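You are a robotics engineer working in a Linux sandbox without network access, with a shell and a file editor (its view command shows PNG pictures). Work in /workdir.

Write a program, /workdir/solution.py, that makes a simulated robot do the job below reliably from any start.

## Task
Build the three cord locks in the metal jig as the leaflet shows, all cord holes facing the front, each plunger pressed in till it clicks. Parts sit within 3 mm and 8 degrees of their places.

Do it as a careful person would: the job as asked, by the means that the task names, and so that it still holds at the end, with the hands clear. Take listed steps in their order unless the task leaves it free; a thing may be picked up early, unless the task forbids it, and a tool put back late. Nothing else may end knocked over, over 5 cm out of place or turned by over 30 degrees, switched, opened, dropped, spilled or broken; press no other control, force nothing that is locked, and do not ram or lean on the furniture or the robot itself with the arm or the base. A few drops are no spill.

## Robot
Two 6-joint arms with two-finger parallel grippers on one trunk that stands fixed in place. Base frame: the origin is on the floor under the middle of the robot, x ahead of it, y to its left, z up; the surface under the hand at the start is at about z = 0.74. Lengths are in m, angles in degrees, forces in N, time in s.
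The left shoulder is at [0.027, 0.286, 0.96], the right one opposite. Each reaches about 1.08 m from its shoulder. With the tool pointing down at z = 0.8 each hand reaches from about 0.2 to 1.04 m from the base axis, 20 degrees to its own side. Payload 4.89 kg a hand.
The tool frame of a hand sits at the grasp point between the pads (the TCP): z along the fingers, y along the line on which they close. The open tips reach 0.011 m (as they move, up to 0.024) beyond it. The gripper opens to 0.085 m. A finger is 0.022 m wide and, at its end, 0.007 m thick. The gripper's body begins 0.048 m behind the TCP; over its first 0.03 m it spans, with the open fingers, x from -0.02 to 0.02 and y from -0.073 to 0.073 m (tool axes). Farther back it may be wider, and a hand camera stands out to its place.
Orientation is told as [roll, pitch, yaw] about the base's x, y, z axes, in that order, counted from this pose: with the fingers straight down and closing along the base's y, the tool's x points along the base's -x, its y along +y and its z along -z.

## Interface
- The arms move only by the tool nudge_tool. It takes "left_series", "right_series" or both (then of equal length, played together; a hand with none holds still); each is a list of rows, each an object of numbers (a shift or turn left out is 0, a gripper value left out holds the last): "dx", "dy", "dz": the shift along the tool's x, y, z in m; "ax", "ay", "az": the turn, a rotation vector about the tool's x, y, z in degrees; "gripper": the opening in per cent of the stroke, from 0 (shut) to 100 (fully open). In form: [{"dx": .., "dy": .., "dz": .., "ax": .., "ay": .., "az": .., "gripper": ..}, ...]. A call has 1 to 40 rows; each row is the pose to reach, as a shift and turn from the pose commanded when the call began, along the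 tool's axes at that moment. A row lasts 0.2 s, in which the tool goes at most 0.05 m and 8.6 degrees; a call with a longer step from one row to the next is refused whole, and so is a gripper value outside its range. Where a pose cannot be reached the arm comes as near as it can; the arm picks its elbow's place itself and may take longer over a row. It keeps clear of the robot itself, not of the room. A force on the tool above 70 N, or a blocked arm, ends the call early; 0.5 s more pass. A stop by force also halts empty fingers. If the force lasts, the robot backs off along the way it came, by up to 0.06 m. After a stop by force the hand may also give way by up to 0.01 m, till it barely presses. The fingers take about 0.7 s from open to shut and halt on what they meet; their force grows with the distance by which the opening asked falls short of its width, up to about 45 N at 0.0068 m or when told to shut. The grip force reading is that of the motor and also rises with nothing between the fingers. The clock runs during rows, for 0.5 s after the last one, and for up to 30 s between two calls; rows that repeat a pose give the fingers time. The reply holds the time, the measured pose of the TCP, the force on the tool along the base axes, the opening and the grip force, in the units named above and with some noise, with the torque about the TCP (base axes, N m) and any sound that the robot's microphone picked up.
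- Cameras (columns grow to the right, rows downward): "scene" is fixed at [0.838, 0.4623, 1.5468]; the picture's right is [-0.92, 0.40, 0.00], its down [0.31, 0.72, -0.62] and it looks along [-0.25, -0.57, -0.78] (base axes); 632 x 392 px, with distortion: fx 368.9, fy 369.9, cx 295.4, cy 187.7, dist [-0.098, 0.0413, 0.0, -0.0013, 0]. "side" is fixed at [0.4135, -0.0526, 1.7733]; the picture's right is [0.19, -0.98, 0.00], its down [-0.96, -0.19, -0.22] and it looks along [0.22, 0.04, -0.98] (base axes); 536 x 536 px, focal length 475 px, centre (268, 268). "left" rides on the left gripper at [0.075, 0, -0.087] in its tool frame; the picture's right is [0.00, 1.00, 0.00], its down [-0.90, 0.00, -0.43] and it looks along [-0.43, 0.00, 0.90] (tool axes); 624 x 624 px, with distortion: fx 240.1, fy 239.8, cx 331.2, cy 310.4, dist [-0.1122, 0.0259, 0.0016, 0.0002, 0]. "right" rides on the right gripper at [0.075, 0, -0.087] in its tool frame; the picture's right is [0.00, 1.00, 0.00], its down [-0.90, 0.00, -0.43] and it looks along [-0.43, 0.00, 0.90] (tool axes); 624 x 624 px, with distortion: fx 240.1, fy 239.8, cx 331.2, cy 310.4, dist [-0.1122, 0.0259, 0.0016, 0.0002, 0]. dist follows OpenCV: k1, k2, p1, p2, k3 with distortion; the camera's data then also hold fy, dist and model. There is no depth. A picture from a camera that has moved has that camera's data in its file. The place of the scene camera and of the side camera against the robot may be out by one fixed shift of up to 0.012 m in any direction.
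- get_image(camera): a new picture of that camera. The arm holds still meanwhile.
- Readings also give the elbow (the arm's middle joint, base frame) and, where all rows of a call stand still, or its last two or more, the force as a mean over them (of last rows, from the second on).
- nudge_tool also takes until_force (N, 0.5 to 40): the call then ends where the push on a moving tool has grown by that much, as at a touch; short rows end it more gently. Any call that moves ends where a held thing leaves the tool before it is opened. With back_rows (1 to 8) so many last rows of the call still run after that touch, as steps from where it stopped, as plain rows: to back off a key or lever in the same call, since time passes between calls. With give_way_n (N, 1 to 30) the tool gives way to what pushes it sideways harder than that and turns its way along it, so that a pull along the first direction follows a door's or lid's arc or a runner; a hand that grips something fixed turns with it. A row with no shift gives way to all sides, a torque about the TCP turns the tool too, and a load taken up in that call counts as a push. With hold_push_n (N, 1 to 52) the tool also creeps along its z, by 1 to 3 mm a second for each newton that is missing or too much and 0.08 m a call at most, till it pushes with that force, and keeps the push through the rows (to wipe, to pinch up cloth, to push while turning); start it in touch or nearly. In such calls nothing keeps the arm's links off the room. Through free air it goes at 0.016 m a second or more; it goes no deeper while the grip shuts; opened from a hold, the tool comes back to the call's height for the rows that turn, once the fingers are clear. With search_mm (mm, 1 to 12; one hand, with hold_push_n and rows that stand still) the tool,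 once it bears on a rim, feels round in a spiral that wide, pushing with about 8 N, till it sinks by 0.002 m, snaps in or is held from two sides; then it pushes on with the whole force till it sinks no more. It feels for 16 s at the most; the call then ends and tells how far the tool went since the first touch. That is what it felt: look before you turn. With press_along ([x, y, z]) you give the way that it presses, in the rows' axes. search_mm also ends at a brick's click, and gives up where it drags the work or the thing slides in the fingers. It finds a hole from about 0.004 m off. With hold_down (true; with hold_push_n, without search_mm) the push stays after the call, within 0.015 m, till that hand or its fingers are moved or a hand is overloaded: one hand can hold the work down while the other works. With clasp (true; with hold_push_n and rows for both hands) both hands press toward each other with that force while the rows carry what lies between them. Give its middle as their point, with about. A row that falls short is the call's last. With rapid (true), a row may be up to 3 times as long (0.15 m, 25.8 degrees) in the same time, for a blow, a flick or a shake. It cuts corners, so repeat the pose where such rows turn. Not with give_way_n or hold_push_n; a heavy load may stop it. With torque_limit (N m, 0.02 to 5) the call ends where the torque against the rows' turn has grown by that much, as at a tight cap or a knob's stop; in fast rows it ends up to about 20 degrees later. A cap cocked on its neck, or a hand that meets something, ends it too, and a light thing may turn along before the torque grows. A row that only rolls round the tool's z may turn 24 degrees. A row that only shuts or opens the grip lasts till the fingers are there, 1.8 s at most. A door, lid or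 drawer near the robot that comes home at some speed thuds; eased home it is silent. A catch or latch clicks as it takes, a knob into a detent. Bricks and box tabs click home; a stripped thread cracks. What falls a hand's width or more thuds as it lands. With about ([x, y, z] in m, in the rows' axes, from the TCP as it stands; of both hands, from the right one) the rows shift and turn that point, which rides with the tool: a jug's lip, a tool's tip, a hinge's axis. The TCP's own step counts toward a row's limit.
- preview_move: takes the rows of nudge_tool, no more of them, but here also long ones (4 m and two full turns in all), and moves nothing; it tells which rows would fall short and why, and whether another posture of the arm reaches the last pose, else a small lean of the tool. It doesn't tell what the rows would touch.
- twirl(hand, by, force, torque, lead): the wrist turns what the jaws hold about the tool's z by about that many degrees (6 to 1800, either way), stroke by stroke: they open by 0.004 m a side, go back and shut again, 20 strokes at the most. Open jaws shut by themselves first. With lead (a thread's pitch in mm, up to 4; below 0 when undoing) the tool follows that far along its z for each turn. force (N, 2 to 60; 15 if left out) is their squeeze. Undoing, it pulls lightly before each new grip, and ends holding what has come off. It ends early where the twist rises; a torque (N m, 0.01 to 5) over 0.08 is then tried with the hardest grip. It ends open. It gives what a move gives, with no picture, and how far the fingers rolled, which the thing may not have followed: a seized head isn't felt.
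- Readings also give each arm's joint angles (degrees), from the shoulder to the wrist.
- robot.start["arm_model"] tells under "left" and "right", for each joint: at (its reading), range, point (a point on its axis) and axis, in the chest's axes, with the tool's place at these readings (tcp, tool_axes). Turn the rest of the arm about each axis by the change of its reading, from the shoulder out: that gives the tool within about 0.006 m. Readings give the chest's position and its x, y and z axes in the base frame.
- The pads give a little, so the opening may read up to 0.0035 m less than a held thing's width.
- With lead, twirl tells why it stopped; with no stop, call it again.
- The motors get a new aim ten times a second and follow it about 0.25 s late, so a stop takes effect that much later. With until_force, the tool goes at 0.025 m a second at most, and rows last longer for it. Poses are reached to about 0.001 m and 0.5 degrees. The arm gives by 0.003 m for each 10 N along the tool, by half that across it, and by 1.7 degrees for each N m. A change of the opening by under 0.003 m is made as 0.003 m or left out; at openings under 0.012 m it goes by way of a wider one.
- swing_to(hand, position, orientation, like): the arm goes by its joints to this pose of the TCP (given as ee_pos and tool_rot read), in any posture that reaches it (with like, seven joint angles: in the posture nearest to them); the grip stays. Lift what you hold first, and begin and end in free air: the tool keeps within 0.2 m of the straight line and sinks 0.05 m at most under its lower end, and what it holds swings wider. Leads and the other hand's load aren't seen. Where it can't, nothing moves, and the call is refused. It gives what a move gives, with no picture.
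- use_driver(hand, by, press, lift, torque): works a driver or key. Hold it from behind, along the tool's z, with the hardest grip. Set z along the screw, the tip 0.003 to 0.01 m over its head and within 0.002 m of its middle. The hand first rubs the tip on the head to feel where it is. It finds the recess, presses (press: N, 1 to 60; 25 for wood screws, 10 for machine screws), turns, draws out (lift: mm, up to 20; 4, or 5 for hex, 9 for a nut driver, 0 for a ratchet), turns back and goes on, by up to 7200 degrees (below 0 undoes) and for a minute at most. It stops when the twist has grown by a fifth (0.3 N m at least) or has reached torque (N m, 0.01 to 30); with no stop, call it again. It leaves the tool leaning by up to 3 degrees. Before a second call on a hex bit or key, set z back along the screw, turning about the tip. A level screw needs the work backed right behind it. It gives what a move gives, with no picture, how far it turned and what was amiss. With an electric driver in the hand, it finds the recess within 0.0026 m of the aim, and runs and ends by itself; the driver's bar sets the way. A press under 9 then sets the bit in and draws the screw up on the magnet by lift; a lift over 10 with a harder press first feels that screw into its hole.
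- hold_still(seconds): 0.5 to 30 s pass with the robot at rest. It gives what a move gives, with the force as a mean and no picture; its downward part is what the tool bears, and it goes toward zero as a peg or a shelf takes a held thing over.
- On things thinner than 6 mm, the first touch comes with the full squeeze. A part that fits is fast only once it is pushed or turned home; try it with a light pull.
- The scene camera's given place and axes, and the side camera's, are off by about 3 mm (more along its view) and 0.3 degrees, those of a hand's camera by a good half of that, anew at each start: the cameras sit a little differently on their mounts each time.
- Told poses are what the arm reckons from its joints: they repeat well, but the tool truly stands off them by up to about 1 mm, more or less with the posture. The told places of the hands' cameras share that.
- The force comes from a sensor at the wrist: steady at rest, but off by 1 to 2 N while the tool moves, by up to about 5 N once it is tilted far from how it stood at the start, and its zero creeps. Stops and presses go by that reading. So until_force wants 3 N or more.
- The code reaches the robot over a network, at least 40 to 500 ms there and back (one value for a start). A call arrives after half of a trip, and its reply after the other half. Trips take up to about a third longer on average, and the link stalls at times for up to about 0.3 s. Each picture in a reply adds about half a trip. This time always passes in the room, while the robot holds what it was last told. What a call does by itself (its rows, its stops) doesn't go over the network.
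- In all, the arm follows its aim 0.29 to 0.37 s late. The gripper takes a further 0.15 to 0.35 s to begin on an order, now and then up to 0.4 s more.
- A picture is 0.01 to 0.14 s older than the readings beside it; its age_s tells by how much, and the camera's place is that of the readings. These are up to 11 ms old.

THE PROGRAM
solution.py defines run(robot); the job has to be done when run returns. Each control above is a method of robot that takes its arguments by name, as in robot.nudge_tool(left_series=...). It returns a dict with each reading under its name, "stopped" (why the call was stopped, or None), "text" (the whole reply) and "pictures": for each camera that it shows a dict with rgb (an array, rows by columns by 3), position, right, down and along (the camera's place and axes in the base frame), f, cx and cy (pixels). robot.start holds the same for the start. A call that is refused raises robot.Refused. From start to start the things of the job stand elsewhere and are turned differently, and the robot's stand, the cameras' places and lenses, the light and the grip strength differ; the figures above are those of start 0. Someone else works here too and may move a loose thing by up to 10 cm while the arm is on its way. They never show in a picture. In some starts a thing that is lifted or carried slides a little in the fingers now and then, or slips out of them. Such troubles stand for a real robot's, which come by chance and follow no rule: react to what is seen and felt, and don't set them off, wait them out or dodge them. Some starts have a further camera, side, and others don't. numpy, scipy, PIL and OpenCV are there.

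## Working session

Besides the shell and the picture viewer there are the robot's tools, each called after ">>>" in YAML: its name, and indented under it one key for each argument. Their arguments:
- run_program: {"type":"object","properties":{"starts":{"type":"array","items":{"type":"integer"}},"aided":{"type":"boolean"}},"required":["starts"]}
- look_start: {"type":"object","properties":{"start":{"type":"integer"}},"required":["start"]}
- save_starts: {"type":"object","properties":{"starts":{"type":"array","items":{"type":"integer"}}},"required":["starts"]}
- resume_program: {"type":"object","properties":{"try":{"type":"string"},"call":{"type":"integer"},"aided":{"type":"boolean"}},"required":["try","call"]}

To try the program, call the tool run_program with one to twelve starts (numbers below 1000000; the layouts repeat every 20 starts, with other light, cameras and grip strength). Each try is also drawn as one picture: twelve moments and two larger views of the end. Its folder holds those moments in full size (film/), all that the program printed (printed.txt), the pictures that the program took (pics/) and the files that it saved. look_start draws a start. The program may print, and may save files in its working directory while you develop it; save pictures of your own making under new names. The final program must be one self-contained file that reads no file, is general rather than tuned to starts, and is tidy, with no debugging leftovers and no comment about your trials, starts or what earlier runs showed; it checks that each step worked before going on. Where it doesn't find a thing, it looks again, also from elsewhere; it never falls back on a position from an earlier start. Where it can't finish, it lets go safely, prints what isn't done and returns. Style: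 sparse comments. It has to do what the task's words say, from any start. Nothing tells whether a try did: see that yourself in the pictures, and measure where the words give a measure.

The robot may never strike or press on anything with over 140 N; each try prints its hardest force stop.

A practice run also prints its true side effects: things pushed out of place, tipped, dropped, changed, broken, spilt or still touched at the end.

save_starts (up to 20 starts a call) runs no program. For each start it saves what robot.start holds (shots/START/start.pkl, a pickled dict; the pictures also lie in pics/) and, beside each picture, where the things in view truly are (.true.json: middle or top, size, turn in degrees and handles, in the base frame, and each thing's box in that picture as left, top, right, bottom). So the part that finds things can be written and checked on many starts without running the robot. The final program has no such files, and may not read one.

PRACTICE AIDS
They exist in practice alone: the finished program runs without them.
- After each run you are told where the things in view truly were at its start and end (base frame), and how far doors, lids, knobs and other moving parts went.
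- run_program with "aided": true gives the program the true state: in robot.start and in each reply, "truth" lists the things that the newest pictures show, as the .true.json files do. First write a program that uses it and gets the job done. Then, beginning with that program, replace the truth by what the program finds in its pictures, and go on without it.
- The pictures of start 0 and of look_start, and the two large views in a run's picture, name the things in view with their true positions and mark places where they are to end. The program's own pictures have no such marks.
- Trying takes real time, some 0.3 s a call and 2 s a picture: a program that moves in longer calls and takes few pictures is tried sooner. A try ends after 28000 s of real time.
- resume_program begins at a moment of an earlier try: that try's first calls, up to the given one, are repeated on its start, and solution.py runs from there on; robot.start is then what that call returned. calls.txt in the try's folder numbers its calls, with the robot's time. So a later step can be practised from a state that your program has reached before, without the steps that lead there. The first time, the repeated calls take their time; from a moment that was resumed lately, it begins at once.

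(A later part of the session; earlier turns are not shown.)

```bash
cd /workdir && ls && ls src dev runs && cat src/10_base.py src/20_view.py && cat solution.py
```

```text
dev
pics
runs
shots
solution.py
src
start0
truth.py
v
dev:
base.py
cam.py
crop.py
datalib.py
jig0.py
jig1.py
lib0.py

runs:
002_start8
003_start8
004_start0
004_start15
004_start23
004_start34
004_start5
005_start1
006_start1
007_start20
007_start21
007_start22
007_start24
007_start25
007_start26
007_start27
007_start28
007_start29
007_start43

src:
10_base.py
20_view.py
"""Builds three cord locks in the jig: the barrels, then the springs, then the plungers."""
import cv2
import numpy as np
from scipy import ndimage
from scipy.optimize import least_squares
from scipy.spatial.transform import Rotation

MM = 0.001
UP = np.array([0.0, 0.0, 1.0])
TABLE = 0.74
JIG_HEIGHT = 16 * MM
POCKET_DEPTH = 11 * MM
POCKETS = {"red": 60 * MM, "black": 0.0, "teal": -60 * MM}
GREY = 120.0


def unit(v):
    return v / np.linalg.norm(v, axis=-1, keepdims=True)


def heading(yaw):
    return np.array([np.cos(np.radians(yaw)), np.sin(np.radians(yaw)), 0.0])


def bearing(v):
    return np.degrees(np.arctan2(v[1], v[0]))


def wrap(angle, period=360.0):
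    return (angle + period / 2) % period - period / 2


def turn(vector):
    return Rotation.from_rotvec(vector).as_matrix()


def tool_axes(rpy):
    return Rotation.from_euler("xyz", rpy, degrees=True).as_matrix() @ np.diag([-1.0, 1.0, -1.0])


def sample(image, uv):
    """Bilinear look-up at pixel positions of any shape."""
    flat = np.nan_to_num(uv.reshape(-1, 2)).astype(np.float32)
    count = len(flat)
    flat = np.pad(flat, ((0, -count % 256), (0, 0))).reshape(-1, 256, 2)
    values = cv2.remap(image, flat, None, cv2.INTER_LINEAR, borderMode=cv2.BORDER_REPLICATE)
    return values.reshape(-1, *image.shape[2:])[:count].reshape(uv.shape[:-1] + image.shape[2:])


def blur(image, sigma):
    return cv2.GaussianBlur(image.astype(np.float32), (0, 0), sigma)


def ramp(value, zero, one):
    return np.clip((value - zero) / (one - zero), 0, 1).astype(np.float32)


# ---------------------------------------------------------------- pictures

class View:
    """A hand camera's picture with its place, corrected for the mount and the colour cast."""

    def __init__(self, picture, mount=np.zeros(6), white=None):
        u, _, vt = np.linalg.svd(np.array([picture[k] for k in ("right", "down", "along")], float).T)
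        self.told = np.array(picture["position"], float), u @ vt
        self.focal = np.array([picture["f"], picture.get("fy", picture["f"])])
        self.centre = np.array([picture["cx"], picture["cy"]])
        self.dist = np.array(picture.get("dist", np.zeros(5)), float)
        self.raw = np.asarray(picture["rgb"], np.float32)[..., :3]
        self.remount(mount)
        self.balance(np.median(self.raw[:len(self.raw) // 2].reshape(-1, 3), 0) if white is None else white)

    def remount(self, mount):
        origin, axes = self.told
        self.origin, self.axes = origin + axes @ mount[:3], axes @ turn(mount[3:])

    def balance(self, white):
        self.rgb = self.raw * (GREY / white).astype(np.float32)
        self.grey = self.rgb @ np.float32([0.3, 0.59, 0.11])

    def project(self, points):
        q = (points - self.origin) @ self.axes
        depth = np.maximum(q[..., 2], 1e-3)
        x, y = q[..., 0] / depth, q[..., 1] / depth
        k1, k2, p1, p2, k3 = self.dist
        r = np.minimum(x * x + y * y, 9.0)
        gain = 1 + r * (k1 + r * (k2 + r * k3))
        bent = [x * gain + 2 * p1 * x * y + p2 * (r + 2 * x * x), y * gain + p1 * (r + 2 * y * y) + 2 * p2 * x * y]
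        return np.stack(bent, -1) * self.focal + self.centre
"""Builds three cord locks in the jig: the barrels, then the springs, then the plungers."""
import cv2
import numpy as np
from scipy import ndimage
from scipy.optimize import least_squares
from scipy.spatial.transform import Rotation

MM = 0.001
UP = np.array([0.0, 0.0, 1.0])
TABLE = 0.74
JIG_HEIGHT = 16 * MM
POCKET_DEPTH = 11 * MM
POCKETS = {"red": 60 * MM, "black": 0.0, "teal": -60 * MM}
GREY = 120.0


def unit(v):
    return v / np.linalg.norm(v, axis=-1, keepdims=True)


def heading(yaw):
    return np.array([np.cos(np.radians(yaw)), np.sin(np.radians(yaw)), 0.0])


def bearing(v):
    return np.degrees(np.arctan2(v[1], v[0]))


def wrap(angle, period=360.0):
    return (angle + period / 2) % period - period / 2


def turn(vector):
    return Rotation.from_rotvec(vector).as_matrix()


def tool_axes(rpy):
    return Rotation.from_euler("xyz", rpy, degrees=True).as_matrix() @ np.diag([-1.0, 1.0, -1.0])


def sample(image, uv):
    """Bilinear look-up at pixel positions of any shape."""
    flat = np.nan_to_num(uv.reshape(-1, 2)).astype(np.float32)
    count = len(flat)
    flat = np.pad(flat, ((0, -count % 256), (0, 0))).reshape(-1, 256, 2)
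    values = cv2.remap(image, flat, None, cv2.INTER_LINEAR, borderMode=cv2.BORDER_REPLICATE)
    return values.reshape(-1, *image.shape[2:])[:count].reshape(uv.shape[:-1] + image.shape[2:])


def blur(image, sigma):
    return cv2.GaussianBlur(image.astype(np.float32), (0, 0), sigma)


def ramp(value, zero, one):
    return np.clip((value - zero) / (one - zero), 0, 1).astype(np.float32)


# ---------------------------------------------------------------- pictures

class View:
    """A hand camera's picture with its place, corrected for the mount and the colour cast."""

    def __init__(self, picture, mount=np.zeros(6), white=None):
        u, _, vt = np.linalg.svd(np.array([picture[k] for k in ("right", "down", "along")], float).T)
        self.told = np.array(picture["position"], float), u @ vt
        self.focal = np.array([picture["f"], picture.get("fy", picture["f"])])
        self.centre = np.array([picture["cx"], picture["cy"]])
        self.dist = np.array(picture.get("dist", np.zeros(5)), float)
        self.raw = np.asarray(picture["rgb"], np.float32)[..., :3]
        self.remount(mount)
        self.balance(np.median(self.raw[:len(self.raw) // 2].reshape(-1, 3), 0) if white is None else white)

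    def remount(self, mount):
        origin, axes = self.told
        self.origin, self.axes = origin + axes @ mount[:3], axes @ turn(mount[3:])

    def balance(self, white):
        self.rgb = self.raw * (GREY / white).astype(np.float32)
        self.grey = self.rgb @ np.float32([0.3, 0.59, 0.11])

    def project(self, points):
        q = (points - self.origin) @ self.axes
        depth = np.maximum(q[..., 2], 1e-3)
        x, y = q[..., 0] / depth, q[..., 1] / depth
        k1, k2, p1, p2, k3 = self.dist
        r = np.minimum(x * x + y * y, 9.0)
        gain = 1 + r * (k1 + r * (k2 + r * k3))
        bent = [x * gain + 2 * p1 * x * y + p2 * (r + 2 * x * x), y * gain + p1 * (r + 2 * y * y) + 2 * p2 * x * y]
        return np.stack(bent, -1) * self.focal + self.centre


class Arm:
    def __init__(self, robot, side):
        self.robot, self.side = robot, side
        self.sign = 1 if side == "left" else -1
        self.mount, self.white = np.zeros(6), None
        self.read(robot.start)

    def read(self, reply):
        self.pos = np.array(reply[self.side + "_ee_pos"], float)
        self.rpy = np.array(reply[self.side + "_tool_rot"], float)
        self.axes = tool_axes(self.rpy)
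        self.width = reply[self.side + "_width"]
        self.reply = reply
        return reply

    def move(self, pos=None, yaw=None, lean=0.0, opening=None, speed=0.2):
        pos = self.pos if pos is None else np.asarray(pos, float)
        rpy = np.array([0, -lean, self.rpy[2] if yaw is None else yaw])
        rows = int(np.ceil(max(1, 1.5 * np.linalg.norm(pos - self.pos) / (0.2 * speed), 1.5 * np.linalg.norm(rpy - self.rpy) / 8.3)))
        t = np.arange(1, rows + 1) / rows
        t = np.r_[t * t * (3 - 2 * t), 1.0]
        path = [(self.pos + s * (pos - self.pos), tool_axes(self.rpy + s * (rpy - self.rpy))) for s in t]
        for first in range(0, len(path), 40):
            series = []
            base = (self.pos, self.axes) if first == 0 else path[first - 1]
            for p, axes in path[first:first + 40]:
                step = np.r_[(p - base[0]) @ base[1], Rotation.from_matrix(base[1].T @ axes).as_rotvec(degrees=True)]
                series.append(dict(zip(("dx", "dy", "dz", "ax", "ay", "az"), map(float, step))))
                if opening is not None:
                    series[-1]["gripper"] = min(100.0, opening / 0.085 * 100)
            r = self.read(self.robot.nudge_tool(**{self.side + "_series": series}))
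            if r["stopped"]:
                print("stopped", r["stopped"]); break
        if np.linalg.norm(pos - self.pos) > 0.004: print("short", self.side, pos, self.pos)

    def pic(self, tag):
        import pickle
        o = self.robot.get_image(camera=self.side)
        p = dict(o["pictures"][self.side])
        d = dict(p); d["rgb"] = cv2.imencode(".png", p["rgb"])[1]
        d.update(tcp=self.pos, rpy=self.rpy, width=self.width, side=self.side, truth=o.get("truth"))
        pickle.dump(d, open(tag + ".pkl", "wb"))
        return p
JIGS = [(.696,-.08),(.646,-.03),(.646,.07),(.746,.07),(.696,.07),(.596,-.03),(.746,.02),(.596,.07),(.646,.02),(.596,.02),(.596,.07),(.596,.02),(.596,-.03),(.596,.02),(.646,.12),(.746,-.08),(.696,.02),(.746,.07),(.596,.02),(.596,-.08)]
def jig_from_truth(robot):
    t = [t for t in robot.start["truth"] if t["name"] == "brass bag foot"]
    return np.array([min(q["centre"][0] for q in t) + 0.036, max(q["centre"][1] for q in t) + 0.36, 0.756])
def run(robot):
    import pickle
    J=jig_from_truth(robot); print(J); pickle.dump((J,robot.start['truth']),open('truth.pkl','wb'))
    arms=[Arm(robot,'left'),Arm(robot,'right')]
    arms[1].move([0.45,-0.45,1.0],0)
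    for A in arms:
        s=A.sign
        A.move([0.58,0.16*s,0.98],0); A.pic(f'{A.side}_find')
        for i,(dx,dy,lean) in enumerate([(-0.06,0.27,0),(0.08,0.27,20),(0.08,0.08,20),(-0.06,0.08,0)]):
            A.move([J[0]+dx,J[1]+s*dy,0.91],0,lean); A.pic(f'{A.side}_s{i}')
        for i,(yaw,lean,h,f) in enumerate([(65*s,0,0.07,0.03),(0,25,0.06,0.0),(0,-15,0.06,0.05),(-65*s,0,0.07,0.03)]):
            A.move(J+f*heading(yaw)+h*UP,yaw,lean); A.pic(f'{A.side}_c{i}')
        A.move([0.45,0.45*s,1.0],0)
```

```bash
cd /workdir && cat dev/cam.py dev/jig0.py dev/jig1.py dev/crop.py truth.py
```

```text
import numpy as np, cv2, pickle, json
from PIL import Image
class Cam:
    def __init__(s,p):
        s.rgb=p['rgb']; s.o=np.array(p['position'],float)
        M=np.array([p['right'],p['down'],p['along']],float).T
        U,_,V=np.linalg.svd(M); s.R=U@V
        s.f=np.array([p['f'],p.get('fy',p['f'])]); s.c=np.array([p['cx'],p['cy']]); s.d=np.array(p.get('dist',[0]*5),float)
    def proj(s,P):
        q=(np.asarray(P)-s.o)@s.R; x=q[...,0]/q[...,2]; y=q[...,1]/q[...,2]; r=x*x+y*y; k1,k2,p1,p2,k3=s.d
        g=1+r*(k1+r*(k2+r*k3))
        return np.stack([x*g+2*p1*x*y+p2*(r+2*x*x), y*g+p1*(r+2*y*y)+2*p2*x*y],-1)*s.f+s.c
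    def ray(s,uv):
        uv=np.asarray(uv,float); K=np.array([[s.f[0],0,s.c[0]],[0,s.f[1],s.c[1]],[0,0,1]])
        n=cv2.undistortPointsIter(uv.reshape(-1,1,2),K,s.d,None,None,(3,30,1e-9)).reshape(uv.shape)
        return np.concatenate([n,np.ones(n.shape[:-1]+(1,))],-1)@s.R.T
    def onz(s,uv,z):
        d=s.ray(uv); return s.o+d*((z-s.o[2])/d[...,2:])
    def ortho(s,x0,x1,y0,y1,z,res):
        X,Y=np.meshgrid(np.arange(x1,x0,-res),np.arange(y1,y0,-res),indexing='ij')
        uv=s.proj(np.stack([X,Y,0*X+z],-1)).astype('f4')
        return cv2.remap(s.rgb,uv[...,0],uv[...,1],cv2.INTER_CUBIC)
def loadpic(f):
    if f.endswith('pkl'): return Cam(list(pickle.load(open(f,'rb'))['pictures'].values())[0])
    p=json.load(open(f[:-4]+'.json')); p['rgb']=np.array(Image.open(f).convert('RGB')); return Cam(p)
import sys; sys.path.insert(0,'dev')
from cam import *
def template(yaw,res):
    g=np.arange(0.125,-0.1251,-res); X,Y=np.meshgrid(g[len(g)//2-int(0.08/res):len(g)//2+int(0.08/res)+1],g,indexing='ij')
    c,s=np.cos(yaw),np.sin(yaw); x=c*X+s*Y; y=-s*X+c*Y
    T=np.full(X.shape+(3,),115,'f4')
    T[(abs(x+0.006)<0.03)&(abs(y)<0.105)]=215
    for yy,col in ((0.06,(185,70,80)),(0,(80,80,85)),(-0.06,(70,135,145))):
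        T[(abs(x+0.025)<0.00625)&(abs(y-yy)<0.017)]=col
    M=((abs(x+0.006)<0.038)&(abs(y)<0.113)).astype('f4')
    return cv2.GaussianBlur(T,(0,0),0.7),M
def coarse(c,res=0.002):
    x0,x1,y0,y1=0.35,1.0,-0.4,0.5
    im=c.ortho(x0,x1,y0,y1,0.756,res).astype('f4'); best=(-1,)
    for yaw in np.radians(np.arange(-21,22,3)):
        T,M=template(yaw,res)
        r=np.nan_to_num(cv2.matchTemplate(im,T,cv2.TM_CCOEFF_NORMED,mask=M),posinf=0,neginf=0); r[r>1]=0
        i,j=np.unravel_index(r.argmax(),r.shape)
        if r[i,j]>best[0]: best=(r[i,j],x1-(i+T.shape[0]//2)*res,y1-(j+T.shape[1]//2)*res,np.degrees(yaw))
    return best
if __name__=='__main__':
    for s in range(20):
        d=pickle.load(open(f'shots/{s}/start.pkl','rb'))
        print(s,*[np.round(coarse(Cam(d['pictures'][k])),3) for k in ('left','right','side')])
import sys; sys.path.insert(0,'dev')
from cam import *
from scipy.spatial.transform import Rotation as Rot
from scipy.optimize import least_squares
from scipy.ndimage import map_coordinates
import copy
G0=np.array([0.024,-0.036,0.105,-0.0188,-0.0313,0.017,0.0115])
def outline(G):
    back,front,half,l0,l1,lw,pr=G
    P=[];N=[];K=[]
    def line(a,b,n,k,cnt):
        for t in np.linspace(0,1,cnt): P.append(np.array(a)*(1-t)+np.array(b)*t); N.append(n); K.append(k)
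    line((back,-.095),(back,.095),(1,0),0,40); line((front,-.095),(front,.095),(-1,0),1,40)
    for s in (1,-1): line((-.028,s*half),(.016,s*half),(0,s),2,12)
    for y in (-.06,0,.06):
        line((l0,y-.015),(l0,y+.015),(-1,0),3,8); line((l1,y-.015),(l1,y+.015),(1,0),4,8)
        for s in (1,-1): line((-.029,y+s*lw),(-.021,y+s*lw),(0,-s),5,4)
        for a in np.arange(24)*np.pi/12:
            P.append(np.array([pr*np.cos(a),y+pr*np.sin(a)])); N.append((-np.cos(a),-np.sin(a))); K.append(6)
    z=np.zeros((len(P),1)); return np.hstack([P,z]),np.hstack([N,z]),np.array(K)
def fix(c,e):
    d=copy.copy(c); d.o=c.o+c.R@e[:3]; d.R=c.R@Rot.from_rotvec(e[3:6]).as_matrix(); return d
def place(j,P,N):
    R=Rot.from_rotvec([0,0,j[3]]).as_matrix(); return P@R.T+j[:3],N@R.T
def edges(c,P,N,reach):
    uv=c.proj(P); t=c.proj(P+1e-4*np.cross(N,[0,0,1]))-uv; n=np.stack([t[:,1],-t[:,0]],1); n/=np.linalg.norm(n,axis=1)[:,None]
    n*=np.sign(((c.proj(P+1e-4*N)-uv)*n).sum(1))[:,None]
    s=np.arange(-reach-1,reach+1.01,0.25); q=uv[:,None]+s[None,:,None]*n[:,None]
    v=map_coordinates(c.g,[q[...,1],q[...,0]],order=1,mode='nearest')
    d=(v[:,:-6]-v[:,6:]); s=s[3:-3]
    d2=d*np.exp(-0.5*(s/reach)**2)
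    i=d2[:,1:-1].argmax(1)+1; r=np.arange(len(P))
    w=np.exp(-0.5*((s[None]-s[i][:,None])/1.0)**2)*np.maximum(d-0.5*d[r,i][:,None],0)
    off=(w*s).sum(1)/(w.sum(1)+1e-9)
    ok=(d[r,i]>10)&(uv>5).all(1)&(uv<618).all(1)&(v.min(1)>35)
    return uv+off[:,None]*n,n,ok
def prep(c):
    c.g=cv2.GaussianBlur(c.rgb.astype('f4')@np.array([.3,.59,.11],'f4'),(0,0),0.6); c.g*=120/np.median(c.g[:250]); return c
def calib(cams,j0,G=G0,freeG=False):
    x=np.r_[j0,np.zeros(6),G]; 
    for reach in (9,5,3,2,2):
        P,N,K=outline(x[10:]); Pw,Nw=place(x,P,N)
        E=[edges(fix(c,x[4:10]),Pw,Nw,reach) for c in cams]
        def res(y,split=False):
            g=y[10:] if freeG and reach<4 else x[10:]
            Pw,_=place(y,*(outline(g)[:2] if freeG else (P,N)))
            r=[(((fix(c,y[4:10]).proj(Pw)-q)*n).sum(1)*ok*np.where(K==6,.5,1)) for c,(q,n,ok) in zip(cams,E)]
            if split: return r
            return np.concatenate(r+[y[4:7]/0.002*0.3,y[7:10]/0.004*0.3,(y[10:]-G)/0.001*.3])
        x=least_squares(res,x,loss='cauchy',f_scale=reach/6,x_scale=1e-3,max_nfev=15).x
    return x,res(x,True),K
if __name__=='__main__':
    np.set_printoptions(precision=2,suppress=True,linewidth=200)
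    for s,j in ((0,(.696,-.08)),(5,(.595,-.03)),(15,(.745,-.08)),(23,(.745,.07)),(34,(.645,.12))):
        for a in ('left','right'):
            cams=[prep(loadpic(f'runs/004_start{s}/{a}{i}.pkl')) for i in range(7)]
            x,r,K=calib(cams,[j[0],j[1],.756,0],freeG=True)
            print(s,a,x[:3]*1e3,round(np.degrees(x[3]),2),x[4:7]*1e3,np.degrees(x[7:10]),x[10:]*1e3,np.array([1.48*np.median(abs(q[q!=0])) for q in r]))
import pickle,sys,numpy as np,cv2
from PIL import Image
def load(f):
    o=pickle.load(open(f,'rb')); return list(o['pictures'].values())[0]
def sheet(items,out,cols=4,size=480,gamma=0.7):
    rows=(len(items)+cols-1)//cols
    W=Image.new('RGB',(size*cols,size*rows))
    for j,(rgb,x,y,h) in enumerate(items):
        im=Image.fromarray((255*(rgb/255.)**gamma).astype('u1')).crop((x-h,y-h,x+h,y+h)).resize((size,size),Image.BICUBIC).rotate(180)
        W.paste(im,(size*(j%cols),size*(j//cols)))
    W.save(out)
import json,glob
def things(s):
    seen={}
    for f in sorted(glob.glob(f'shots/{s}/pics/*.true.json')):
        d=json.load(open(f))
        for t in d['things']:
            t=dict(t); t.pop('box',None)
            seen[json.dumps(t)]=t
    return [seen[k] for k in sorted(seen)]
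```

```bash
cd /workdir && cat > dev/data.py <<'EOF'
import pickle, cv2, numpy as np, glob
from PIL import Image
def load(f):
    d=pickle.load(open(f,'rb'))
    if 'pictures' in d: return list(d['pictures'].values())[0]
    if d['rgb'].ndim<3: d['rgb']=cv2.imdecode(d['rgb'],cv2.IMREAD_COLOR)
    return d
def sheet(ims,out,cols=4,size=None):
    h,w=ims[0].shape[:2]
    if size: h,w=int(h*size/w),size
    W=np.zeros(((len(ims)+cols-1)//cols*h,cols*w,3),'u1')
    for i,m in enumerate(ims):
        m=np.clip(m,0,255).astype('u1')
        if m.ndim==2: m=np.dstack([m]*3)
        W[i//cols*h:i//cols*h+h,i%cols*w:i%cols*w+w]=cv2.resize(m,(w,h),interpolation=cv2.INTER_AREA if m.shape[1]>w else cv2.INTER_CUBIC)
    Image.fromarray(W).save(out)
EOF
python -c "
import sys; sys.path.insert(0,'dev')
from data import *
ims=[load(f'runs/007_start22/{a}_{t}.pkl')['rgb'][::-1,::-1] for a in ('left','right') for t in ('find','s0','s1','s2','s3','c0','c1','c2')]
sheet(ims,'v/a.png',4,480)
"
```

```text
(no output)
```

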